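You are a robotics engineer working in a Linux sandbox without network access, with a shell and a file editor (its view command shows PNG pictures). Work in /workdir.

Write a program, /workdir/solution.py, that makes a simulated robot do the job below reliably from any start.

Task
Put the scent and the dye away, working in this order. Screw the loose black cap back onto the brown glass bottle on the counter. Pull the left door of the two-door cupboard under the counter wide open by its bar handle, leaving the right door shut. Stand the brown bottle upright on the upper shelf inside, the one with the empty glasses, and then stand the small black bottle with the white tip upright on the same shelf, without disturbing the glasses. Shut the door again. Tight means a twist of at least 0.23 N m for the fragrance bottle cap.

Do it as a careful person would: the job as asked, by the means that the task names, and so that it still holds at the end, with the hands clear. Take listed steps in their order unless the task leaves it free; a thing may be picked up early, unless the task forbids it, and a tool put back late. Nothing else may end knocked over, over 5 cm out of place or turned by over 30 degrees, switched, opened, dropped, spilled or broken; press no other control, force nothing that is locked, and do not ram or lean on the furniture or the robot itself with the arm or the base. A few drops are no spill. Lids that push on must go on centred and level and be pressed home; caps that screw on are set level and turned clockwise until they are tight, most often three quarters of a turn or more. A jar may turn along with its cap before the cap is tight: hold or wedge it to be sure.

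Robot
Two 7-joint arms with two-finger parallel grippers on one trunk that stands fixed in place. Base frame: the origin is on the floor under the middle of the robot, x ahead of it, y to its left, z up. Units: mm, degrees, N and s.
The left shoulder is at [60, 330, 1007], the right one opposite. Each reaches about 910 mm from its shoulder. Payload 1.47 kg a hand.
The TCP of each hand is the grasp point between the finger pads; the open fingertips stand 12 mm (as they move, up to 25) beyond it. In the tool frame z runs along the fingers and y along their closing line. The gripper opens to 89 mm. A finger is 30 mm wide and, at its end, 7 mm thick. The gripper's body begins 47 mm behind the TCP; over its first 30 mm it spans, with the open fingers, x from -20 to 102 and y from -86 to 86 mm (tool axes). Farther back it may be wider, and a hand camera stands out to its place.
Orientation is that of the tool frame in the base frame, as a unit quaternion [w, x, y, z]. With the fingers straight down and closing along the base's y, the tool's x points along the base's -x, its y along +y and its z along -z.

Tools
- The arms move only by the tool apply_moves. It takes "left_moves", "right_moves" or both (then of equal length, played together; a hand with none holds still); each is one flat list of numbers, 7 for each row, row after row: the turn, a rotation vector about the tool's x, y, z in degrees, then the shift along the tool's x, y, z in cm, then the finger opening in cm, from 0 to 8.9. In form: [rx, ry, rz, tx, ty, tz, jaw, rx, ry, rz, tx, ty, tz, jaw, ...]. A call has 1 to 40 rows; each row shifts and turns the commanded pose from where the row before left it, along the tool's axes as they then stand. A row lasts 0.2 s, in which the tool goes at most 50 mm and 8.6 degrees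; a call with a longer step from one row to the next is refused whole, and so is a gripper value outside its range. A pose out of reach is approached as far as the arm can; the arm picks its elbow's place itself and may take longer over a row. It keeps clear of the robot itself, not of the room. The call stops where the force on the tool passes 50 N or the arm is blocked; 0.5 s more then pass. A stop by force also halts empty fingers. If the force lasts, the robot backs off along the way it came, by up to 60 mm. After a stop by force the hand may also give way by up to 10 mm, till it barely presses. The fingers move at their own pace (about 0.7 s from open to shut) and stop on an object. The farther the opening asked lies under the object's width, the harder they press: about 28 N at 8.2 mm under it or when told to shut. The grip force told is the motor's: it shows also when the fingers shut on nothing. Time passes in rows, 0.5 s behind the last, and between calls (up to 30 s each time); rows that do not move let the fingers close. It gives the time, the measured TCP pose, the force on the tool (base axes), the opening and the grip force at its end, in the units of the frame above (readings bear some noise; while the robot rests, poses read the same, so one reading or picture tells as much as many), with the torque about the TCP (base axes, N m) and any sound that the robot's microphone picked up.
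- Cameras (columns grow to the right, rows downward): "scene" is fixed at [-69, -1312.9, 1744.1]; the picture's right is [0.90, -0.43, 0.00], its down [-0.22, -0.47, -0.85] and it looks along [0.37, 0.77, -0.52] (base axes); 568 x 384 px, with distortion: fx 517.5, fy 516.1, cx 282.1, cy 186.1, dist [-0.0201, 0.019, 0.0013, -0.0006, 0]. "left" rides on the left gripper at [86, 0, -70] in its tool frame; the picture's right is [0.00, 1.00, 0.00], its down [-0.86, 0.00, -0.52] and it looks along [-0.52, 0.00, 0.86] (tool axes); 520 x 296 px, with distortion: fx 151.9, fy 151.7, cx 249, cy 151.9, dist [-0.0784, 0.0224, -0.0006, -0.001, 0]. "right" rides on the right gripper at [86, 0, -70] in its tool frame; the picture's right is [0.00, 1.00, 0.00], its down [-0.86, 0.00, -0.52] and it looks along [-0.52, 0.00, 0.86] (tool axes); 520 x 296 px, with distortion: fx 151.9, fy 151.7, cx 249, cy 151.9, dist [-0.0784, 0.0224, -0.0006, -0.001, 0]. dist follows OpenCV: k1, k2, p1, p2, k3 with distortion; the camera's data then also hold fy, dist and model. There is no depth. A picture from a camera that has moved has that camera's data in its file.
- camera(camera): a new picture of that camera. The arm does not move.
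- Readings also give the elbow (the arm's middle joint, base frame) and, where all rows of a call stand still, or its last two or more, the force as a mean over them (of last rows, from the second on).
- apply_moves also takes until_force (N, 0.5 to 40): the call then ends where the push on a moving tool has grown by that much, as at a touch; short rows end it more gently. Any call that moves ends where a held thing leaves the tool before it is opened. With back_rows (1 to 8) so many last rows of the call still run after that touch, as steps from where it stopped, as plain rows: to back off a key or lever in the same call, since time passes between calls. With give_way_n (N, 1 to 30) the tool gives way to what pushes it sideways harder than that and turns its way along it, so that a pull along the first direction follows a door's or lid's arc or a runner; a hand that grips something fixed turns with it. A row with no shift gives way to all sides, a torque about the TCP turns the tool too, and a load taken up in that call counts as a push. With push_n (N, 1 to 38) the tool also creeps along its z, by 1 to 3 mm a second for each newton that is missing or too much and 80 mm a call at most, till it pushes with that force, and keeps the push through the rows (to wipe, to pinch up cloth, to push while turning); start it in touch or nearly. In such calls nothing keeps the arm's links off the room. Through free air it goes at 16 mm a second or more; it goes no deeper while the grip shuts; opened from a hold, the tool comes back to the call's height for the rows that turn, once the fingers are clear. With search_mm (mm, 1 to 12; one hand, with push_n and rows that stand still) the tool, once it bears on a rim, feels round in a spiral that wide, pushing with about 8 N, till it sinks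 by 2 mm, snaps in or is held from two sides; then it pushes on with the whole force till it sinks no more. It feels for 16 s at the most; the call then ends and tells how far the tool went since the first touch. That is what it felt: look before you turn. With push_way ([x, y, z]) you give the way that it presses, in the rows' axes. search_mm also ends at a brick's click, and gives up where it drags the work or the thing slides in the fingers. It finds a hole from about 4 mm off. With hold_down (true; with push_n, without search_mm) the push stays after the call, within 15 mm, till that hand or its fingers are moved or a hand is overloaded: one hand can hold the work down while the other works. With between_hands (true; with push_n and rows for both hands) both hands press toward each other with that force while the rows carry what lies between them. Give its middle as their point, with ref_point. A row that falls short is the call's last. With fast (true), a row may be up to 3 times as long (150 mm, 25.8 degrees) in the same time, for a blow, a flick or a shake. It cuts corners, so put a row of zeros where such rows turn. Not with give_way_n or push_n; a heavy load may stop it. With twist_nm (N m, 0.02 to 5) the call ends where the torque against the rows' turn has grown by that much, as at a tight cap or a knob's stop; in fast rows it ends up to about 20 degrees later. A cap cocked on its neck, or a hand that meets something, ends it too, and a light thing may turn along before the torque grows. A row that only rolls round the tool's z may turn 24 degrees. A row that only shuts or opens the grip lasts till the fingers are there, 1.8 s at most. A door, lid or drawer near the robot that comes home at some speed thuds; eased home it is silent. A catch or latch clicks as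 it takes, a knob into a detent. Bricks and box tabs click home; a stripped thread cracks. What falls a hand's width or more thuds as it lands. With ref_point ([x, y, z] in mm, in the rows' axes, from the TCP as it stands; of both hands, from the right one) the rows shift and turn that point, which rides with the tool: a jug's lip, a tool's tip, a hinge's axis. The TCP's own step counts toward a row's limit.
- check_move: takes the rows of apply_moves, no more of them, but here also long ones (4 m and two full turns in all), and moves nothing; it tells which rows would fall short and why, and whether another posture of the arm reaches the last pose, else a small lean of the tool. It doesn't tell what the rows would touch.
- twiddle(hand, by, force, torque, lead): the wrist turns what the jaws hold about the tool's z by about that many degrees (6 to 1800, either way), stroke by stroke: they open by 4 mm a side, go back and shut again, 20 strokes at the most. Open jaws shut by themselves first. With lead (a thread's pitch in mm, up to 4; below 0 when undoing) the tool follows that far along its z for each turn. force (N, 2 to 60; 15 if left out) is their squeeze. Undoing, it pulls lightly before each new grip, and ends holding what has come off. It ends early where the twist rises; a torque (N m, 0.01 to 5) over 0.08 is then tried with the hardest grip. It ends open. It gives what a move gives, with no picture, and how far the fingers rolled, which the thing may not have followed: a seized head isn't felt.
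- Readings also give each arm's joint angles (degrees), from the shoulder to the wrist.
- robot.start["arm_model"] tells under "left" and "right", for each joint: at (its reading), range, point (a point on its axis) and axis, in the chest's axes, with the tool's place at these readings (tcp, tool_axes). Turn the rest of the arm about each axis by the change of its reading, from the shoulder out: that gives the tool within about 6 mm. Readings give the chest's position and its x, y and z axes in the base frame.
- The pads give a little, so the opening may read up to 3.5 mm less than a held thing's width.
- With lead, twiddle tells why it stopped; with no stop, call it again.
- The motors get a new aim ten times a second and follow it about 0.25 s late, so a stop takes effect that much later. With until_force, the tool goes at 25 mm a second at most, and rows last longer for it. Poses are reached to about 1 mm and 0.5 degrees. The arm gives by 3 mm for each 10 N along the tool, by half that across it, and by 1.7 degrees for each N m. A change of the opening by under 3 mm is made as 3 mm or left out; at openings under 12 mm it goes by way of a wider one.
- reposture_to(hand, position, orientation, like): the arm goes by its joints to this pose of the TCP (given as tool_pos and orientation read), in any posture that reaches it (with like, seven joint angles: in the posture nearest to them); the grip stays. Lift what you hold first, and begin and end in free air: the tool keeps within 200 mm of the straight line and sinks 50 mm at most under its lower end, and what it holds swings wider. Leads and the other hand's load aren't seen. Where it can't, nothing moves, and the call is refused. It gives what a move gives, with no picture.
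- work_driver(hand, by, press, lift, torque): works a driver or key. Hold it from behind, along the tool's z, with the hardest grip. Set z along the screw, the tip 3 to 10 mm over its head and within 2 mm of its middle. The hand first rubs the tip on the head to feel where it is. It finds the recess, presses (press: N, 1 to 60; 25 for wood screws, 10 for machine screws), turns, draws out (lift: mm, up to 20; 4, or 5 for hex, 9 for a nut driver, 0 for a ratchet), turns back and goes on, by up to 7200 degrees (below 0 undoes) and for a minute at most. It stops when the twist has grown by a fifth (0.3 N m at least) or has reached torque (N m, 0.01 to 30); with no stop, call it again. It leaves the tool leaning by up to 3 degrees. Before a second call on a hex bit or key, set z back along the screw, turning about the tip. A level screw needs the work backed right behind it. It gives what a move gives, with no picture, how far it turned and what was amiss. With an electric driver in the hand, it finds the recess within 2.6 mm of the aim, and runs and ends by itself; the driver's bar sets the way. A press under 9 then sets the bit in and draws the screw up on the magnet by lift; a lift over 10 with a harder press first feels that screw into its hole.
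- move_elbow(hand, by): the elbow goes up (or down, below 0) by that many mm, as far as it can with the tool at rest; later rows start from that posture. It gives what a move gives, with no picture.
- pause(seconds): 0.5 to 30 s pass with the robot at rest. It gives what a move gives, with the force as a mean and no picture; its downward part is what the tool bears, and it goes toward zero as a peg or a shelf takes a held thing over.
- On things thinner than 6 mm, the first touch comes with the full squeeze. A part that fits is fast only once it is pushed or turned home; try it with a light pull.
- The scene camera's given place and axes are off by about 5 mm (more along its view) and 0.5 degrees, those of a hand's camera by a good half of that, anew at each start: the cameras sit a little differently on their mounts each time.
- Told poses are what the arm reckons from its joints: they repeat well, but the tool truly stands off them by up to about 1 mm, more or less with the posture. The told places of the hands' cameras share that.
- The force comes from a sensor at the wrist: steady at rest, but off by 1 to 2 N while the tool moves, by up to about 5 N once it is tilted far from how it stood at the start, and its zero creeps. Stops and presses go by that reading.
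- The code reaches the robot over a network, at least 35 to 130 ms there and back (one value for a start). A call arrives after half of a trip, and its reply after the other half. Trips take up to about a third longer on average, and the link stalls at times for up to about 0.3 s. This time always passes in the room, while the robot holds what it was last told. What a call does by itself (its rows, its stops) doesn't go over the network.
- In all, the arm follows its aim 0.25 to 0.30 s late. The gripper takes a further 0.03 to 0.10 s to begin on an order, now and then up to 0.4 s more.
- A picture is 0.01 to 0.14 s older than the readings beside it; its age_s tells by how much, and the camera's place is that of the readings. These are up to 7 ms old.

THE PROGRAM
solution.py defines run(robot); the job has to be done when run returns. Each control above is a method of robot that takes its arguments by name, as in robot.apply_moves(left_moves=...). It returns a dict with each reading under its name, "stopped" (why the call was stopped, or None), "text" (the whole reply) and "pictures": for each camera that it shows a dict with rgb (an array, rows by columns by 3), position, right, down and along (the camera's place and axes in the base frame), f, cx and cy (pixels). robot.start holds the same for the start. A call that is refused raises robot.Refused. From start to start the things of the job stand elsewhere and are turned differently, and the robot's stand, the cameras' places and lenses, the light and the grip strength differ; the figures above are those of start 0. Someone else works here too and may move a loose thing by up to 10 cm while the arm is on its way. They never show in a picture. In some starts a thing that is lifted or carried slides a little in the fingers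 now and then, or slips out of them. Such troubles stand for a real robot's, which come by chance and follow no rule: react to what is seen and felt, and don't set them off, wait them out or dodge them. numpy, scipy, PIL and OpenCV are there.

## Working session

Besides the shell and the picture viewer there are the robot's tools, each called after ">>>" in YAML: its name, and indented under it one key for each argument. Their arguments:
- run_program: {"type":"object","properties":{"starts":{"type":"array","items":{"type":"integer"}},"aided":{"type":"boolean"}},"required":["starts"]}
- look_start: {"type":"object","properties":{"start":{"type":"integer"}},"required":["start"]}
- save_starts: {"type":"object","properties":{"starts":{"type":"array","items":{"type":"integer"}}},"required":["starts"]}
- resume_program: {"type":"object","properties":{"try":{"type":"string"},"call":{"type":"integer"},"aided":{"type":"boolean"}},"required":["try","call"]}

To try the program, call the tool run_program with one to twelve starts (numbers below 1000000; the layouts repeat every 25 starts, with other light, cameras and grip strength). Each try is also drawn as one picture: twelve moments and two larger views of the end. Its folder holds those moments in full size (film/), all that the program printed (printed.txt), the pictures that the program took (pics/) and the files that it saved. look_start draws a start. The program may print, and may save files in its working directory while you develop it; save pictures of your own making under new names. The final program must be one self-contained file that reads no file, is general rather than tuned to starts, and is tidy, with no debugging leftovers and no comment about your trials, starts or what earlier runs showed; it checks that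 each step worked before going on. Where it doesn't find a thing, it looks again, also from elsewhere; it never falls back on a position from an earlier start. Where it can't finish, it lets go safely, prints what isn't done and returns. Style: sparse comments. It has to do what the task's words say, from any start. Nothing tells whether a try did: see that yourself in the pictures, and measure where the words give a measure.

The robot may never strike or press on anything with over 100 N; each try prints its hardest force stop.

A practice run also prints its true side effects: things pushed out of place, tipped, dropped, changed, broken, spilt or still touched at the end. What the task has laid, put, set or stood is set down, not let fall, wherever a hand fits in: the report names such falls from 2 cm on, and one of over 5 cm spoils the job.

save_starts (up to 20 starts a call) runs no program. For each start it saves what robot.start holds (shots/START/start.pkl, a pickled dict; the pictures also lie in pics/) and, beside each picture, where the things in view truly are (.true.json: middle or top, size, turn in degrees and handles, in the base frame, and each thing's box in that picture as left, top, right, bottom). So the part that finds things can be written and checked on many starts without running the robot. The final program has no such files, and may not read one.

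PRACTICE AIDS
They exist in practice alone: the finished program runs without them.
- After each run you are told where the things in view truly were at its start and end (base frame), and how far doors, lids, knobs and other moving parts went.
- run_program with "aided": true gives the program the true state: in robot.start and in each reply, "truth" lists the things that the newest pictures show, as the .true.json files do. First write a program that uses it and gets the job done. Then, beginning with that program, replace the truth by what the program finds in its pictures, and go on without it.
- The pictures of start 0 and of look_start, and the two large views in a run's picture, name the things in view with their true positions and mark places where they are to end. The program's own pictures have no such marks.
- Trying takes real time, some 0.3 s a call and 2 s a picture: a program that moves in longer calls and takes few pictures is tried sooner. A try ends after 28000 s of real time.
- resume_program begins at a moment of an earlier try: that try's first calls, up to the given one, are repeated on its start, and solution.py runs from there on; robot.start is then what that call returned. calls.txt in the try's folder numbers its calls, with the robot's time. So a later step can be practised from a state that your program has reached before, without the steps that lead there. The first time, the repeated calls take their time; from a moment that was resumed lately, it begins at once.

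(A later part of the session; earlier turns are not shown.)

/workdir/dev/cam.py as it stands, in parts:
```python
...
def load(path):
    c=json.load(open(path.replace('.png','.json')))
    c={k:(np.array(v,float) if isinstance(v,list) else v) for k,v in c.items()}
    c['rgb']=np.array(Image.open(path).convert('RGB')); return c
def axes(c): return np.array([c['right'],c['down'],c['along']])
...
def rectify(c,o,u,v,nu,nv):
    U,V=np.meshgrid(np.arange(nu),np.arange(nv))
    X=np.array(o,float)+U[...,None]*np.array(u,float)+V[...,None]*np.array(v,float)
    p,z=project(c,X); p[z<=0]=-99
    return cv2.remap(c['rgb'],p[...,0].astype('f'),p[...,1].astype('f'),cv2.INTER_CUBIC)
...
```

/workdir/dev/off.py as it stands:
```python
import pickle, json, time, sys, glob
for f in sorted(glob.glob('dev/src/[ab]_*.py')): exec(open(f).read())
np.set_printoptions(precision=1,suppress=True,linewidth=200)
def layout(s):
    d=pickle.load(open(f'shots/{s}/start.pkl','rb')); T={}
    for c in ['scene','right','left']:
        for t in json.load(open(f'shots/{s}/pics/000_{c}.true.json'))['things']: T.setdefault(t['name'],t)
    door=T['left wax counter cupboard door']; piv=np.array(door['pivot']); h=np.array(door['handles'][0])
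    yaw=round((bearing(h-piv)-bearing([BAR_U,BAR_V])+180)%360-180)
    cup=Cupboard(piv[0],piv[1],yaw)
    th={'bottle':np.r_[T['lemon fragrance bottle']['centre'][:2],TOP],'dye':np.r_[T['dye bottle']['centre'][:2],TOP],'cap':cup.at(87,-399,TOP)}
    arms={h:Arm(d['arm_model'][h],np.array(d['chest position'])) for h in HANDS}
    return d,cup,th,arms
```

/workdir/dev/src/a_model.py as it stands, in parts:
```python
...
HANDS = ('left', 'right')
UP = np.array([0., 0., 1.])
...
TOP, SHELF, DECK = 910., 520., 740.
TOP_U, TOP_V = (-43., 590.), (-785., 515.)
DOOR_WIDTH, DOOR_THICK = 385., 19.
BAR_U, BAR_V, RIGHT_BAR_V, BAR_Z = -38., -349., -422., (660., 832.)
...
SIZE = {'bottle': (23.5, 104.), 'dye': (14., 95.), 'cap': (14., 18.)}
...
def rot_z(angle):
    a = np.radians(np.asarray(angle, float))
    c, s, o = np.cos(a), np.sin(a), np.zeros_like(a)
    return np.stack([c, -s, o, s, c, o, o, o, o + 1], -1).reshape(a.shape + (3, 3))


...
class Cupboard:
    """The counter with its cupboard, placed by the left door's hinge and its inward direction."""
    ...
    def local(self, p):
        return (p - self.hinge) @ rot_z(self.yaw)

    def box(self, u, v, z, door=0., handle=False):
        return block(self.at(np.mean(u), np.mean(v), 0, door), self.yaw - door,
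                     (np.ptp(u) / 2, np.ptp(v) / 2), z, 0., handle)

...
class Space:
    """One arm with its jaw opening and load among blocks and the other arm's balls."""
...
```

>>> resume_program:
  try: "012_start4"
  call: 23
  aided: true

```text
start 4: the program ran to its end; ended at 61 s after 18 calls; force stops 0; side effects: oil lemon is still touched; oil lemon/cap is still touched; picture: runs/013_start4/film.png
truly, at the start (base frame, mm): lemon fragrance bottle middle [621.0, -80.0, 960.0], turned 100.0 degrees; left wax counter cupboard door middle [582.0, 36.0, 510.0], turned to 0.0 degrees (shut 0.0, open 94.0); dye bottle middle [716.0, 80.0, 954.0], turned -90.0 degrees; fragrance bottle cap middle [660.0, -170.0, 919.0], turned -90.0 degrees; dropper cap middle [716.0, 80.0, 989.0], turned -90.0 degrees
truly, at the end (base frame, mm): lemon fragrance bottle middle [626.0, -81.0, 960.0], turned 165.0 degrees; left wax counter cupboard door middle [582.0, 36.0, 510.0], turned to 0.0 degrees (shut 0.0, open 94.0); dye bottle middle [716.0, 80.0, 954.0], turned -90.0 degrees; fragrance bottle cap middle [625.0, -81.0, 1006.0], turned -1.0 degrees; dropper cap middle [716.0, 80.0, 989.0], turned -90.0 degrees; candle wick middle [937.0, 34.0, 973.0], turned 30.0 degrees; candle wick middle [953.0, 20.0, 973.0], turned -90.0 degrees; wick tin middle [953.0, 36.0, 940.0], turned -90.0 degrees; candle wick middle [952.0, 52.0, 973.0], turned -10.0 degrees; candle wick middle [969.0, 36.0, 973.0], turned -50.0 degrees; decoration mould middle [949.0, -274.0, 921.0], turned -78.0 degrees
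truly, parts that move: left wax counter cupboard door turns from 0 (shut) to 94 (open) degrees: 0 at the start, 0 to 0 on the way, 0 at the end
   #1 t35.1 apply_ r1  p[622.7, -77.7, 1026.4] F[-0.1, 0.1, -0.2] T[-0.01, -0.02, 0.0] w39.1/0 
   #2 t38.2 apply_ r12  p[622.1, -77.8, 1021.5] F[-0.1, 0.0, -0.2] T[-0.01, -0.02, -0.01] w39.1/0 
   #3 t39.3 apply_ r1  p[622.1, -77.6, 1021.3] F[0.0, 0.2, 0.0] T[0.01, -0.03, 0.01] w27.6/23 
   #4 t41.1 apply_ r6 {'push_n': 12, 'twist_nm': 0.3} p[624.0, -77.9, 1020.5] F[0.8, -1.0, 11.0] T[-0.18, 0.1, 0.03] w27.6/24 
   #5 t42.9 apply_ r6 {'push_n': 12, 'twist_nm': 0.3} p[623.5, -79.6, 1019.9] F[0.5, -2.8, 11.9] T[-0.1, 0.08, 0.05] w27.6/24 
   #6 t44.7 apply_ r6 {'push_n': 12, 'twist_nm': 0.3} p[623.1, -78.7, 1019.7] F[-0.2, -1.3, 12.7] T[-0.05, 0.17, 0.08] w27.6/24 
   truth [('lemontle', [625.0, -78.0, 960.0], -2.0, 0), ('fragrcap', [625.0, -78.0, 1006.0], -167.0, 0)]
   #8 t46.3 apply_ r1  p[622.9, -78.6, 1019.8] F[-0.1, 0.1, 0.3] T[-0.01, -0.02, 0.0] w39.6/0 
   #9 t49.3 apply_ r12  p[622.5, -77.9, 1011.1] F[-0.4, 0.1, 0.0] T[-0.01, -0.04, 0.0] w39.6/0 
   #10 t50.5 apply_ r1  p[622.8, -77.4, 1011.5] F[0.3, 0.5, 1.4] T[-0.03, -0.04, 0.0] w28.1/24 
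   #11 t53.1 apply_ r10 {'push_n': 12, 'twist_nm': 0.4} p[622.8, -78.3, 1011.5] F[-0.5, -2.2, 11.6] T[-0.11, 0.27, 0.07] w28.1/24 
   truth [('lemontle', [623.0, -81.0, 960.0], -51.0, 0), ('fragrcap', [623.0, -81.0, 1006.0], 143.0, 0)]
   #13 t55.8 apply_ r10 {'push_n': 20, 'twist_nm': 0.4} p[625.0, -77.7, 1011.7] F[-1.2, -0.9, 20.5] T[-0.11, 0.04, 0.14] w28.1/24 
   truth [('lemontle', [623.0, -79.0, 960.0], -99.0, 0), ('fragrcap', [623.0, -79.0, 1006.0], 95.0, 0)]
   #15 t58.5 apply_ r10 {'push_n': 28, 'twist_nm': 0.4} p[626.8, -80.3, 1011.6] F[2.3, -2.9, 30.1] T[-0.5, -0.03, 0.18] w28.1/24 
   truth [('lemontle', [625.0, -80.0, 960.0], -147.0, 0), ('fragrcap', [625.0, -80.0, 1006.0], 47.0, 0)]
   #17 t61.2 apply_ r10 {'push_n': 34, 'twist_nm': 0.4} p[626.4, -82.0, 1011.4] F[-1.3, -4.2, 36.2] T[-0.52, 0.49, 0.2] w28.1/24 
   truth [('lemontle', [626.0, -81.0, 960.0], 165.0, 0), ('fragrcap', [626.0, -81.0, 1006.0], -1.0, 0)]
real 65.9343581199646 [ 55.1  37.2 -49.5  69.8  27.2  83.4  63.2]
```

```bash
cd /workdir; cat dev/mont.py; python3 dev/mont.py dev/a.png 3 1.0 $(for s in 0 5 13 17; do echo shots/$s/pics/000_scene.png shots/$s/pics/000_left.png shots/$s/pics/000_right.png; done)
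```

```text
import sys
from PIL import Image
# usage: mont.py out cols scale files...
out=sys.argv[1]; cols=int(sys.argv[2]); sc=float(sys.argv[3]); fs=sys.argv[4:]
ims=[Image.open(f).convert('RGB') for f in fs]
ims=[im.resize((int(im.width*sc),int(im.height*sc)),Image.BICUBIC) for im in ims]
w=max(i.width for i in ims); h=max(i.height for i in ims)
M=Image.new('RGB',(w*cols,h*((len(ims)+cols-1)//cols)))
for i,im in enumerate(ims): M.paste(im,((i%cols)*w,(i//cols)*h))
M.save(out)
```

View /workdir/dev/a.png

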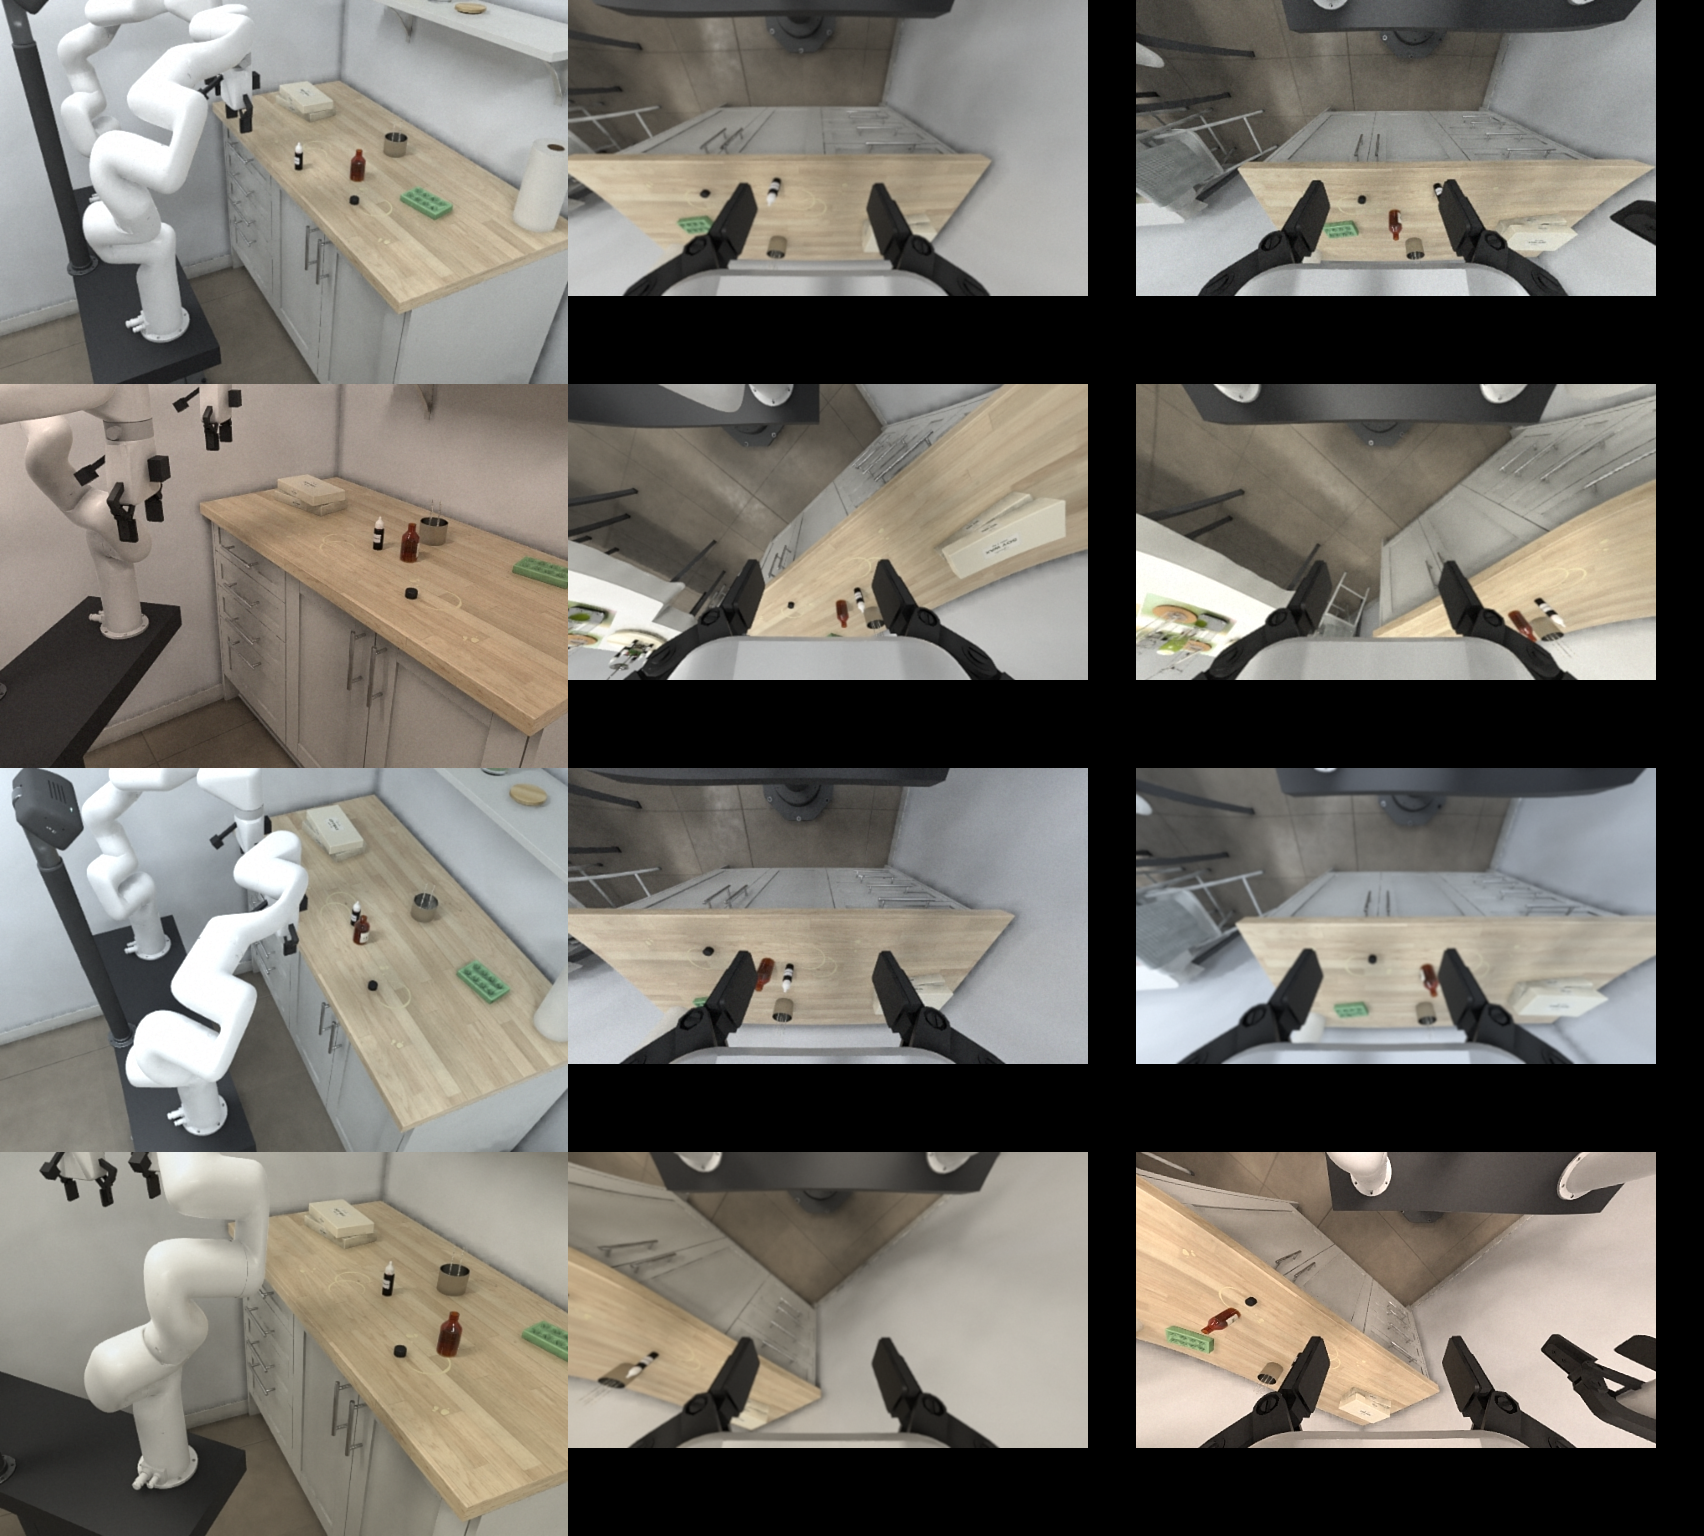

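```bash
cd /workdir; cat > dev/t.py <<'E'
import sys; sys.path.insert(0,'dev')
from cam import *
import glob
ims=[]
def side(c,foot,h=125,w=45,s=3):
    d=np.array(foot,float)-c['position']; d[2]=0; d/=np.linalg.norm(d); r=np.array([d[1],-d[0],0])
    im=rectify(c,np.array(foot)-r*w+[0,0,h],r/s,[0,0,-1/s],2*w*s,(h+25)*s).copy()
    for z in range(0,h,10): im[(h-z)*s,:12]=(0,0,255)
    for x in range(-40,41,10): im[-10:,(w+x)*s]=(0,0,255)
    return im
for f,foot in [('runs/010_start4/pics/036_left.png',(621,-80,910)),('shots/5/pics/000_scene.png',(794,555,910)),('shots/5/pics/000_scene.png',(710,611,910)),('shots/0/pics/000_scene.png',(605,-20,910)),('shots/22/pics/000_left.png',(553,-20,910)),('shots/7/pics/000_left.png',(610,131,910))]:
    ims.append(side(load(f),foot))
top=np.hstack(ims)
fs=['runs/010_start4/pics/036_left.png']+sorted(glob.glob('runs/008_start4/pics/0*_right.png'))[1:3]
row=np.hstack([np.array(Image.open(f).convert('RGB')) for f in fs])
row=np.pad(row,((0,0),(0,top.shape[1]-row.shape[1]),(0,0)))
Image.fromarray(np.vstack([top,row])).save('dev/a.png')
T=json.load(open('shots/0/pics/000_scene.true.json'))['things']
for t in T: print({k:v for k,v in t.items() if k not in('box',)})
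E
python3 dev/t.py | cut -c1-250
```

```text
{'name': 'lemon fragrance bottle', 'centre': [742.0, -156.0, 960.0], 'size': [47.0, 47.0, 100.0], 'yaw': 164.0, 'tilt': 0, 'foot_top_z': [910.0, 1010.0]}
{'name': 'left wax counter cupboard door', 'centre': [582.0, -64.0, 510.0], 'handles': [[535.0, -220.0, 746.0]], 'moves': 'turns', 'axis': [0.0, 0.0, -1.0], 'pivot': [573.0, 129.0, 509.0], 'now': 0.0, 'shut_open': [0.0, 94.0]}
{'name': 'dye bottle', 'centre': [605.0, -20.0, 954.0], 'size': [28.0, 28.0, 89.0], 'yaw': -90.0, 'tilt': 0, 'foot_top_z': [910.0, 999.0]}
{'name': 'dropper cap', 'centre': [605.0, -20.0, 989.0], 'size': [22.0, 22.0, 32.0], 'yaw': -90.0, 'tilt': 0, 'foot_top_z': [973.0, 1005.0]}
{'name': 'fragrance bottle cap', 'centre': [660.0, -270.0, 919.0], 'size': [28.0, 28.0, 18.0], 'yaw': -90.0, 'tilt': 0, 'foot_top_z': [910.0, 927.0]}
```

View /workdir/dev/a.png

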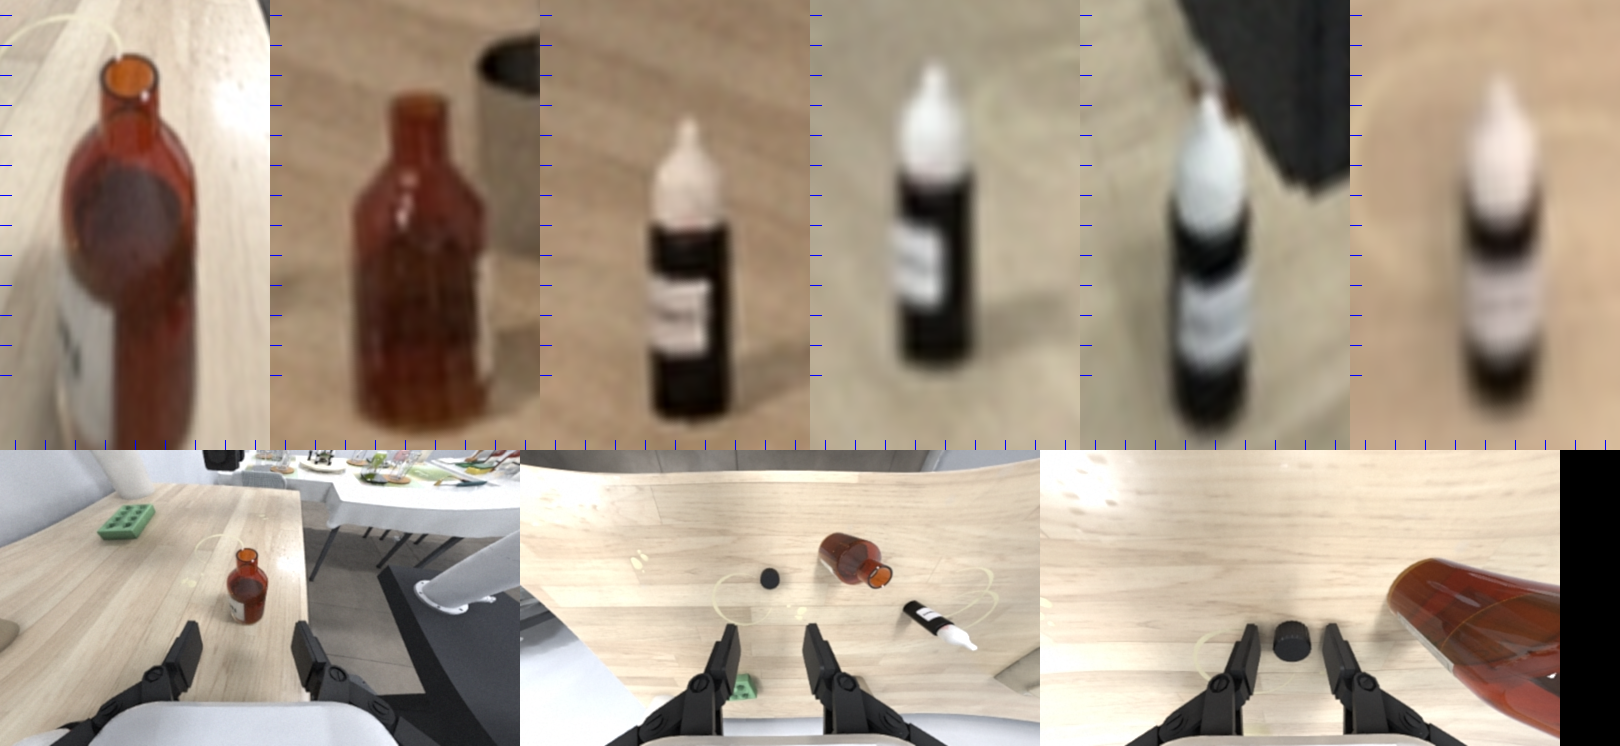

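```bash
cd /workdir; cat > dev/src/d_sight.py <<'E'


# Looks of the things, from the foot up: height, radius, and how surely the part below is dark (-1: light).
PROFILE = {'bottle': [(0, 22, 0), (9, 23, 1), (50, 23, .4), (62, 23, 1), (80, 10, 1), (100, 10, .6)],
           'dye': [(0, 13.5, 0), (17, 14, 1), (43, 14, .15), (63, 14, 1), (64, 11, 1), (82, 10, -1), (95, 2, -1)],
           'cap': [(0, 14, 0), (17, 14, 1)]}
CIRCLE = rot_z(np.arange(0, 360, 15))[:, :, 0]


def ramp(x, zero, one):
    return np.clip((x - zero) / (one - zero), 0, 1)


def peak_of(score):
    """Row and column of the highest value, to a fraction of a cell."""
    at = np.array(np.unravel_index(np.argmax(score), score.shape))
    fine = at.astype(float)
    for axis, step in enumerate(np.eye(score.ndim, dtype=int)):
        if 0 < at[axis] < score.shape[axis] - 1:
            a, b, c = (score[tuple(at + k * step)] for k in (-1, 0, 1))
            fine[axis] += (c - a) / (2 * (2 * b - a - c) + 1e-9)
    return fine


class View:
    """A picture with its camera; `free` marks the pixels that the robot (given as balls) leaves free."""

    def __init__(self, data, balls):
        self.rgb = np.asarray(data['rgb'], np.float32)
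        self.at = np.array(data['position'], float)
        self.axes = np.array([data['right'], data['down'], data['along']], float)
        self.lens = np.array([[data['f'], 0, data['cx']], [0, data.get('fy', data['f']), data['cy']], [0, 0, 1.]])
        self.warp = np.array(data.get('dist', np.zeros(5)), float)
        self.size = self.rgb.shape[1::-1]
        w, h = self.size[0] // 2, self.size[1] // 2
        self.sight = self.rays(np.stack(np.meshgrid(np.arange(w), np.arange(h)), -1) * 2 + .5).astype(np.float32)
        free = np.ones((h, w), np.uint8)
        for *centre, r in balls:
            to = np.array(centre) - self.at
            if to @ to > (r + 25) ** 2:
                free[self.sight @ to.astype(np.float32) > np.sqrt(to @ to - r * r)] = 0
        self.free = self.enlarged(cv2.morphologyEx(free, cv2.MORPH_OPEN, np.ones((5, 5), np.uint8)))

    def enlarged(self, half):
        return cv2.resize(half.astype(np.float32), self.size, interpolation=cv2.INTER_NEAREST)

    def rays(self, pixels):
        flat = cv2.undistortPointsIter(np.reshape(pixels, (-1, 1, 2)).astype(float), self.lens, self.warp, None, None,
                                       (3, 20, 1e-6))[:, 0]
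        way = np.c_[flat, np.ones(len(flat))] @ self.axes
        return (way / np.linalg.norm(way, axis=1)[:, None]).reshape(np.shape(pixels)[:-1] + (3,))

    def on_plane(self, rays, z):
        return self.at + rays * ((z - self.at[2]) / np.minimum(rays[..., 2:], -1e-3))

    def project(self, X):
        c = (X - self.at) @ self.axes.T
        x, y = (np.clip(c[..., i] / np.maximum(c[..., 2], 1e-3), -2.6, 2.6) for i in (0, 1))
        k1, k2, p1, p2, k3 = self.warp
        r = x * x + y * y
        g = np.maximum(1 + r * (k1 + r * (k2 + r * k3)), .7)
        bent = np.stack([x * g + 2 * p1 * x * y + p2 * (r + 2 * x * x), y * g + p1 * (r + 2 * y * y) + 2 * p2 * x * y], -1)
        return bent * self.lens.diagonal()[:2] + self.lens[:2, 2]

    def sample(self, image, X):
        """The image's values at the points X (rows by columns by 3); zero outside the picture."""
        return cv2.remap(image, self.project(X).astype(np.float32), None, cv2.INTER_LINEAR)

    def warmth(self):
        """About 1 on wood and 0 on grey or white, whatever the colour of the light."""
        red, _, blue = np.moveaxis(cv2.GaussianBlur(self.rgb, (0, 0), .8), 2, 0)
        lit = (self.free > 0) & (red > np.percentile(red, 40)) & (red < 250)
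        warm = red - blue * np.percentile(red[lit] / (blue[lit] + 1), 12)
        return warm / max(np.percentile(warm[lit], 92), 8)

    def region(self, cupboard, z, u, v):
        """Free pixels that look at a level rectangle of the cupboard's frame."""
        p = cupboard.local(self.on_plane(self.sight, z))
        return self.free * self.enlarged((p[..., 0] > u[0]) & (p[..., 0] < u[1]) & (p[..., 1] > v[0]) & (p[..., 1] < v[1])) > 0

    def shades(self, ground):
        """Pixel colours against those of the ground pixels: their ratio, and how brown and how black they are."""
        ratio = self.rgb / np.maximum(np.median(self.rgb[ground], 0), 1)
        red, green = ratio[..., 0], ratio[..., 1]
        reddish = ramp((red - green) / (red + green + .15), .06, .2)
        brown = ramp(green, .7, .4) * (.25 + .75 * reddish)
        return ratio, brown, ramp(green, .62, .3) * (1 - reddish)

    def drawn(self, name, foot):
        """The thing's picture as weights for dark, its outline's inside, and the corner of this cut-out."""
        rings = self.project(np.array([foot + z * UP + r * CIRCLE for z, r, _ in PROFILE[name]]))
        corner = np.floor(rings.min((0, 1))).astype(int) - 8
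        w, h = np.minimum(np.ceil(rings.max((0, 1))).astype(int) + 9 - corner, 400)
        weight, inside = np.zeros((2, 3 * h, 3 * w), np.float32)
        for a, b, (_, _, dark) in zip(rings, rings[1:], PROFILE[name][1:]):
            outline = cv2.convexHull(np.round((np.vstack([a, b]) - corner) * 3 + 1).astype(np.int32))
            cv2.fillConvexPoly(weight, outline, dark)
            cv2.fillConvexPoly(inside, outline, 1.)
        return *(cv2.resize(image, (w, h), interpolation=cv2.INTER_AREA) for image in (weight, inside)), corner

    def hiding(self, name, foot):
        """The pixels that a thing takes up."""
        _, inside, corner = self.drawn(name, foot)
        return cv2.dilate(cv2.warpAffine(inside, np.c_[np.eye(2), corner], self.size), np.ones((3, 3))) > .2

    def match(self, name, foot, dark, free):
        """Fit a thing that stands about at foot to the dark pixels; gives how well it fits (0 to 1) and its foot."""
        middle = SIZE[name][1] * .4 * UP
        for spread in (1., .3, .1):
            if np.linalg.norm(foot + middle - self.at) < 60 or not self.shows(foot + middle):
                return 0., foot
            weight, inside, corner = self.drawn(name, foot)
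            rim = int(np.clip(np.sqrt(inside.sum()) / 7, 2, 5))
            around = cv2.dilate(inside, cv2.getStructuringElement(cv2.MORPH_ELLIPSE, (2 * rim + 1,) * 2)) - inside
            play = int(spread * max(inside.shape) / 2) + 2
            cut = [cv2.warpAffine(image, np.c_[np.eye(2), play - corner], np.add(inside.shape[::-1], 2 * play))
                   for image in (dark * free, free)]
            means = []
            for part in (np.maximum(weight, 0), around + np.maximum(-weight, 0)):
                total, seen = (cv2.matchTemplate(image, part / part.sum(), cv2.TM_CCORR) for image in cut)
                means.append((total, seen))
            score = means[0][0] / np.maximum(means[0][1], .85) - (means[1][0] + np.maximum(.8 - means[1][1], 0))
            pixel = self.project(foot + middle) + peak_of(score)[::-1] - play
            foot = self.on_plane(self.rays(pixel), foot[2] + middle[2]) - middle
        return float(score.max()), foot

    def shows(self, point):
        pixel = self.project(point)
        return bool((pixel > 0).all() and (pixel < self.size).all())

    def sightings(self, names, cupboard):
        """For each of the things, the places on the counter where this view shows it, as (fit, foot)."""
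        ground = self.region(cupboard, TOP, TOP_U, TOP_V)
        if ground.sum() < 1500:
            return {name: [] for name in names}
        _, brown, black = self.shades(ground)
        found, free = {}, self.free
        for name in (name for name in PROFILE if name in names):
            dark = brown if name == 'bottle' else black
            _, _, stats, centres = cv2.connectedComponentsWithStats(((dark * free > .5) & ground).astype(np.uint8))
            blobs = [i for i in 1 + np.argsort(-stats[1:, 4])[:12] if stats[i, 4] > 4]
            lift = SIZE[name][1] * .35
            fits = [self.match(name, self.on_plane(self.rays(centres[i]), TOP + lift) - lift * UP, dark, free) for i in blobs]
            found[name] = sorted(((fit, foot) for fit, foot in fits if fit > .3 and cupboard.bears(foot, 0)),
                                 key=lambda f: -f[0])
            if found[name] and found[name][0][0] > .5:
                free = free * ~self.hiding(name, found[name][0][1])
        return found


def find_cupboard(views):
    """Lay the counter top over the wood seen in the views, then fit its edges; None if it is not there."""
    warmth = [view.warmth() for view in views]
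    cells = np.arange(-1800, 1801, 15.)
    grid = np.stack([*np.meshgrid(cells, cells, indexing='ij'), np.full((len(cells),) * 2, TOP - 5)], -1)
    seen = [view.sample(view.free, grid) for view in views]
    wood = sum((ramp(view.sample(warm, grid), .15, .65) - .5) * free for view, warm, free in zip(views, warmth, seen))
    wood = wood / np.maximum(sum(seen), 1)
    box = np.array([np.ptp(TOP_V), np.ptp(TOP_U)]) // 30 * 2 + 1
    best = (0,)
    for yaw in range(-88, 89, 2):
        turned = cv2.warpAffine(wood, cv2.getRotationMatrix2D(((len(cells) - 1) / 2,) * 2, -yaw, 1), wood.shape)
        inner, outer = (cv2.boxFilter(turned, -1, tuple(map(int, box + k)), normalize=False, borderType=0) for k in (0, 12))
        score = np.where(cells[:, None] > 0, 2 * inner - outer, 0)
        i, j = np.unravel_index(np.argmax(score), score.shape)
        best = max(best, (score[i, j], yaw, cells[i], cells[j]))
    if best[0] < .12 * box.prod():
        return None
    pose = np.array([*(rot_z(best[1]) @ (best[2] - np.mean(TOP_U), best[3] - np.mean(TOP_V), 0))[:2], best[1]])
    for play in (60, 35, 20):
        points, outward, trust = map(np.concatenate, zip(*(
            counter_edge(view, warm, Cupboard(*pose), play) for view, warm in zip(views, warmth))))
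        if len(points) < 15:
            return None
        edge = np.where(outward > 0, (TOP_U[1], TOP_V[1], 0), (TOP_U[0], TOP_V[0], 0))
        pose = optimize.least_squares(lambda x: ((Cupboard(*x).local(points) - edge) * outward).sum(1) * trust, pose,
                                      loss='cauchy', x_scale=(1, 1, .1)).x
    return Cupboard(*pose)


def counter_edge(view, warmth, cupboard, play):
    """Points where the wood ends, with the outward way (cupboard frame) of their side and the trust in them."""
    found = []
    across = np.linspace(-play, play, 61)
    for axis, side in ((0, 0), (1, 0), (1, 1), (0, 1)):
        limits, out = (TOP_U, TOP_V), np.eye(3)[axis] * (2 * side - 1)
        along = np.arange(limits[1 - axis][0] + 40, limits[1 - axis][1] - 40, 20.)
        faces = side == 0 and cupboard.local(view.at)[axis] < limits[axis][0]
        P = np.outer(along, np.eye(3)[1 - axis]) + np.eye(3)[axis] * limits[axis][side] + UP * (TOP - TOP_THICK * faces)
        X = cupboard.at(*np.moveaxis(P[:, None] + across[:, None] * out, -1, 0))
        level = view.sample(warmth, X)
        for x, w, free in zip(X, level, view.sample(view.free, X).min(1)):
            inner, outer = np.median(w[:15]), np.median(w[-15:])
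            if free > .99 and inner - outer > .3:
                point = x[np.argmax(np.cumsum(w - (inner + outer) / 2))] + (x[1] - x[0]) / 2
                way = point - view.at
                slant = abs(way[2]) / np.hypot(way[2], way @ rot_z(cupboard.yaw) @ out)
                found.append((point, out, slant / (2 + .007 * np.linalg.norm(way))))
    return [np.reshape([f[i] for f in found], shape) for i, shape in enumerate(((-1, 3), (-1, 3), (-1,)))]
E
python3 - <<'E'
import re
p='/workdir/dev/src/a_model.py'; s=open(p).read()
s=s.replace("TOP_U, TOP_V = (-43., 590.), (-785., 515.)","TOP_U, TOP_V, TOP_THICK = (-43., 590.), (-785., 515.), 40.")
s=s.replace('''    def box(self, u, v''','''    def bears(self, p, margin):
        u, v, _ = self.local(p)
        return TOP_U[0] + margin < u < TOP_U[1] - margin and TOP_V[0] + margin < v < TOP_V[1] - margin

    def box(self, u, v''')
open(p,'w').write(s)
p='/workdir/dev/off.py'; s=open(p).read()
s=s.replace("[ab]_*.py","[a-z]_*.py")
s+='''
def start_views(d,arms):
    balls=np.vstack([Space(arms[h],d[h+'_gripper_width'],[]).balls(np.radians(d[h+'_joint angles'])) for h in HANDS])
    return [View(d['pictures'][c],balls) for c in ('scene','left','right')]
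'''
open(p,'w').write(s)
E
cat > dev/t.py <<'E'
exec(open('dev/off.py').read())
res={}
for s in range(25):
    d,cup,th,arms=layout(s)
    t=time.time(); V=start_views(d,arms); t1=time.time()-t
    c=find_cupboard(V); t2=time.time()-t
    if c is None: print(s,'none'); continue
    for k,v in enumerate(V):
        P,O,W=counter_edge(v,v.warmth(),cup,20)
        L=cup.local(P)
        for key in ((-1,0),(0,-1),(0,1),(1,0)):
            m=(O[:,:2]==key).all(1)
            if m.sum()>3: res.setdefault((key,k>0),[]).append(np.median(L[m,0 if key[0] else 1]))
    out=[]
    for v in V:
        f=v.sightings(th,c)
        for n in th:
            good=[x for x in f[n] if np.linalg.norm(x[1]-th[n])<35]; bad=[x for x in f[n] if np.linalg.norm(x[1]-th[n])>=35]
            out.append(f"{n[0]} "+(f"{good[0][0]:.2f}/{np.linalg.norm(good[0][1]-th[n]):<2.0f}" if good else '  --   ')+(f"!{bad[0][0]:.2f}" if bad else '     '))
        out.append('|')
    print(f"{s:2}",cup.local(c.at(BAR_U,BAR_V,0))[:2]-(BAR_U,BAR_V),f"{c.yaw-cup.yaw:.1f}",*out,f"{t1:.1f} {t2:.1f} {time.time()-t:.1f}")
for k,v in res.items(): print(k,len(v),np.median(v),np.std(v))
E
python3 dev/t.py
```

```text
 0 [ 6.2 -5.2] 0.3 b 0.70/18      d 0.61/17!0.42 c 0.76/13!0.56 | b   --         d 0.45/8 !0.50 c 0.59/3 !0.46 | b 0.58/1       d   --   !0.63 c 0.69/3 !0.66 | 0.2 0.8 1.4
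 1 [ 9.4 -4.9] 0.0 b 0.74/15      d 0.76/15!0.45 c 0.86/12!0.62 | b   --         d 0.57/7 !0.63 c 0.72/3 !0.56 | b 0.40/10      d   --   !0.64 c 0.69/5 !0.55 | 0.2 0.7 1.3
 2 [ 2.  -9.6] -0.2 b 0.62/8       d 0.75/10!0.43 c 0.85/9 !0.60 | b 0.55/6       d   --   !0.47 c   --   !0.55 | b 0.36/5       d   --   !0.47 c 0.73/3 !0.55 | 0.2 0.7 1.5
 3 [ 4.6 -8.1] -0.2 b 0.54/6       d 0.70/7 !0.44 c 0.82/8 !0.63 | b   --         d 0.58/9 !0.51 c   --   !0.68 | b 0.46/5       d   --   !0.38 c 0.71/4 !0.55 | 0.1 0.8 1.5
 4 [  3.9 -14.3] 0.2 b 0.76/31      d 0.70/35!0.41 c 0.81/24!0.57 | b   --         d 0.45/4 !0.60 c 0.62/7 !0.60 | b 0.65/5       d   --   !0.49 c 0.69/3 !0.57 | 0.1 0.6 1.2
 5 [-1.4 45. ] 0.0 b 0.76/21      d 0.60/21!0.41 c 0.79/20!0.54 | b 0.63/11      d 0.49/8 !0.36 c 0.52/14!0.60 | b 0.55/9       d 0.53/8       c   --   !0.44 | 0.2 0.6 1.1
 6 [ 2.  -0.7] -0.2 b 0.67/16      d   --   !0.43 c 0.82/13!0.57 | b 0.56/8       d   --   !0.65 c   --   !0.43 | b 0.52/4       d 0.57/6 !0.52 c   --   !0.58 | 0.1 0.5 1.1
 7 [  3.2 -15.8] -0.0 b 0.70/13      d 0.63/11!0.44 c 0.79/12!0.51 | b 0.52/9       d 0.42/7 !0.40 c 0.69/7 !0.44 | b 0.53/6       d 0.45/4 !0.43 c 0.67/2 !0.67 | 0.1 0.5 1.2
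 8 [  2.9 -15.6] 0.2 b 0.63/19      d   --   !0.42 c 0.84/10!0.66 | b 0.56/11      d 0.49/5 !0.44 c 0.62/13!0.52 | b 0.56/2       d 0.55/3 !0.62 c 0.72/4 !0.59 | 0.1 0.5 1.1
 9 [  1.6 -14.2] 0.1 b 0.62/12      d 0.76/14!0.44 c 0.84/9 !0.58 | b   --         d 0.59/5 !0.62 c 0.67/6 !0.55 | b   --         d 0.61/7 !0.51 c 0.55/3 !0.46 | 0.1 0.5 1.0
10 [  3.9 -10.5] 0.1 b 0.44/6       d 0.70/6 !0.41 c 0.78/6 !0.56 | b 0.37/12      d 0.38/6 !0.38 c 0.59/6 !0.54 | b   --         d   --   !0.56 c 0.54/3 !0.44 | 0.1 0.5 1.1
11 [ 0.6 -8. ] 0.1 b 0.68/2       d 0.64/3 !0.45 c 0.84/1 !0.44 | b 0.48/8       d 0.52/4 !0.52 c 0.65/8 !0.67 | b 0.46/5       d   --   !0.63 c 0.63/6 !0.67 | 0.1 0.6 1.1
12 [  1.5 -11.3] -0.1 b 0.77/12      d 0.74/16!0.51 c 0.81/11!0.58 | b 0.75/8       d 0.55/5 !0.48 c 0.46/27!0.61 | b   --         d 0.65/13!0.66 c 0.72/14!0.63 | 0.1 0.5 1.0
13 [ 2.3 -8.5] -0.1 b 0.45/16      d 0.50/14!0.44 c 0.79/12!0.46 | b   --   !0.41 d 0.55/8 !0.58 c 0.74/6 !0.51 | b 0.50/3       d   --   !0.61 c 0.61/7 !0.59 | 0.1 0.5 1.1
14 [ 6.7 -8.1] 0.2 b 0.72/6       d 0.63/7 !0.44 c 0.82/8 !0.64 | b 0.54/7       d 0.48/6 !0.60 c 0.63/2 !0.61 | b 0.41/16      d   --   !0.48 c 0.69/5 !0.65 | 0.1 0.6 1.1
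15 [ 2.1 -9.4] -0.1 b 0.70/14      d 0.70/10!0.43 c 0.80/13!0.41 | b 0.53/4       d 0.40/4 !0.57 c   --   !0.50 | b   --         d 0.50/7 !0.61 c 0.51/10!0.48 | 0.1 0.5 1.0
16 [ 3.7 -4.9] -0.1 b 0.71/27      d 0.74/33!0.45 c 0.85/21!0.63 | b 0.60/3       d 0.48/2 !0.63 c 0.62/3 !0.55 | b 0.46/1       d   --   !0.63 c 0.60/2 !0.50 | 0.1 0.5 1.0
17 [11.5 -1. ] 0.2 b 0.76/26      d 0.71/33!0.43 c 0.82/21!0.64 | b   --         d 0.51/7 !0.51 c   --   !0.52 | b 0.75/13      d   --   !0.48 c 0.82/8 !0.56 | 0.1 0.5 0.8
18 [ 1.2 -9.6] 0.2 b 0.52/11      d 0.65/9 !0.43 c 0.74/15!0.48 | b 0.48/2       d 0.45/1 !0.60 c   --   !0.56 | b 0.45/4       d   --   !0.62 c 0.59/8 !0.61 | 0.1 0.5 1.0
19 [ 3.5 -6.7] -0.1 b 0.67/5       d 0.75/7 !0.44 c   --   !0.55 | b 0.59/7       d 0.54/5 !0.66 c   --   !0.55 | b 0.62/1       d   --   !0.44 c 0.73/2 !0.51 | 0.1 0.5 1.0
20 [ 1.  -1.8] 0.3 b 0.55/30      d 0.70/32!0.42 c 0.81/22!0.57 | b   --         d 0.44/5 !0.39 c 0.50/10!0.57 | b 0.40/8       d   --   !0.60 c 0.62/14!0.57 | 0.1 0.5 1.0
21 [  2.1 -14.2] -0.1 b 0.64/9       d 0.51/13!0.42 c 0.80/9 !0.60 | b 0.35/10      d 0.32/10!0.66 c   --   !0.56 | b   --         d   --   !0.58 c 0.51/2 !0.46 | 0.1 0.5 0.9
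22 [ 2.4 -5.4] 0.2 b 0.71/7       d 0.74/7 !0.46 c 0.88/6 !0.45 | b   --         d 0.55/3 !0.51 c 0.67/9 !0.52 | b 0.57/5       d 0.34/5 !0.64 c 0.64/8 !0.55 | 0.1 0.5 1.1
23 [ 4.6 -7. ] -0.2 b 0.72/11      d 0.69/10!0.42 c 0.81/10!0.58 | b 0.50/7       d 0.49/5 !0.42 c 0.72/1 !0.56 | b 0.66/5       d   --   !0.46 c 0.82/1 !0.53 | 0.1 0.5 1.0
24 [ 0.7 -3.9] -0.2 b 0.71/11      d 0.73/9 !0.46 c 0.86/12!0.39 | b   --         d 0.57/3 !0.54 c 0.53/1 !0.55 | b 0.69/2       d   --   !0.54 c 0.76/4 !0.63 | 0.1 0.5 1.1
((-1, 0), False) 25 -38.0 6.142022830016574
((0, -1), False) 20 -785.3333333333333 7.507403753036798
((0, 1), False) 9 516.0 4.5215533220834905
((1, 0), False) 16 588.3333333333333 6.159342497377506
((-1, 0), True) 50 -40.0 2.638821285683784
((0, -1), True) 43 -790.0 4.879387766355606
((1, 0), True) 32 586.9999999999998 1.8455734862246924
((0, 1), True) 31 509.33333333333337 4.289204047472095
```

```bash
cd /workdir; sed -i 's/TOP_U, TOP_V, TOP_THICK = (-43., 590.), (-785., 515.), 40./TOP_U, TOP_V, TOP_THICK = (-40., 588.), (-790., 510.), 40./' dev/src/a_model.py
cat > dev/t2.py <<'E'
exec(open('dev/off.py').read())
from PIL import Image
rows=[]
for s in map(int,sys.argv[1:]):
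    d,cup,th,arms=layout(s); V=start_views(d,arms); c=find_cupboard(V); row=[]
    for v in V:
        im=v.rgb.copy(); im[v.free==0]=im[v.free==0]*.6+(0,0,100)
        im=np.ascontiguousarray(im.astype(np.uint8))
        for n,l in v.sightings(th,c).items():
            for fit,foot in l[:3]:
                m=v.hiding(n,foot).astype(np.uint8); cs,_=cv2.findContours(m,0,1)
                col={'bottle':(255,0,0),'dye':(0,200,0),'cap':(255,0,255)}[n]
                cv2.drawContours(im,cs,-1,col,1); p=v.project(foot).astype(int); cv2.putText(im,'%.2f'%fit,tuple(p+(5,{'bottle':0,'dye':8,'cap':-8}[n])),0,.35,col,1)
        P,O,W=counter_edge(v,v.warmth(),c,20)
        for p in v.project(P): cv2.circle(im,tuple(p.round().astype(int)),1,(0,255,255),-1)
        row.append(cv2.resize(im,(im.shape[1]*330//im.shape[0],330)))
    r=np.hstack(row); rows.append(np.pad(r,((0,0),(0,1760-r.shape[1]),(0,0))))
Image.fromarray(np.vstack(rows)).save('dev/a.png')
E
python3 dev/t2.py 5 0 21
```

```text
(no output)
```

View /workdir/dev/a.png

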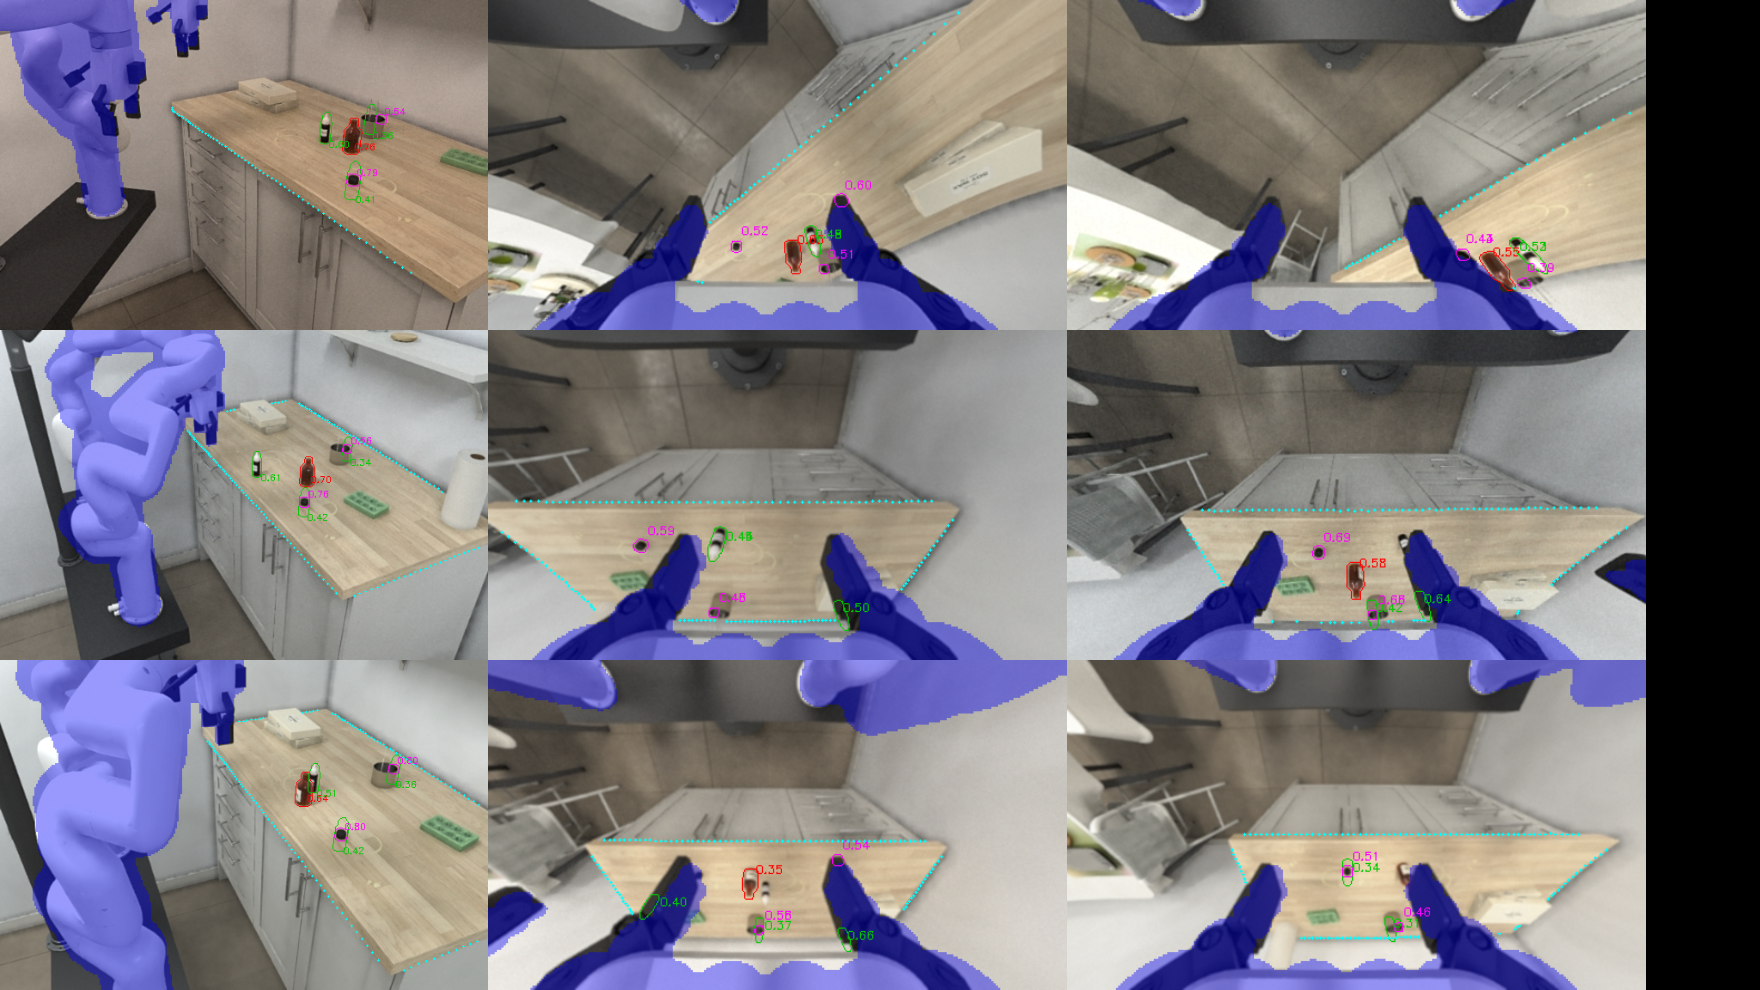

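```bash
cd /workdir; cat > dev/t3.py <<'E'
exec(open('dev/off.py').read())
from PIL import Image
rows=[]
for s in map(int,sys.argv[1:]):
    d,cup,th,arms=layout(s); V=start_views(d,arms); row=[]
    for v in V:
        im=cv2.applyColorMap(np.clip(v.warmth()*200+30,0,255).astype(np.uint8),cv2.COLORMAP_JET)[...,::-1].copy()
        for p in v.project(np.vstack([cup.at(np.linspace(*TOP_U,20),x,TOP) for x in TOP_V]+[cup.at(x,np.linspace(*TOP_V,30),TOP) for x in TOP_U])): cv2.circle(im,tuple(p.round().astype(int)),1,(0,0,0),-1)
        row.append(cv2.resize(im,(im.shape[1]*250//im.shape[0],250)))
    r=np.hstack(row); rows.append(np.pad(r,((0,0),(0,1330-r.shape[1]),(0,0))))
Image.fromarray(np.vstack(rows)).save('dev/a.png')
E
python3 dev/t3.py 5 17 13
```

```text
(no output)
```

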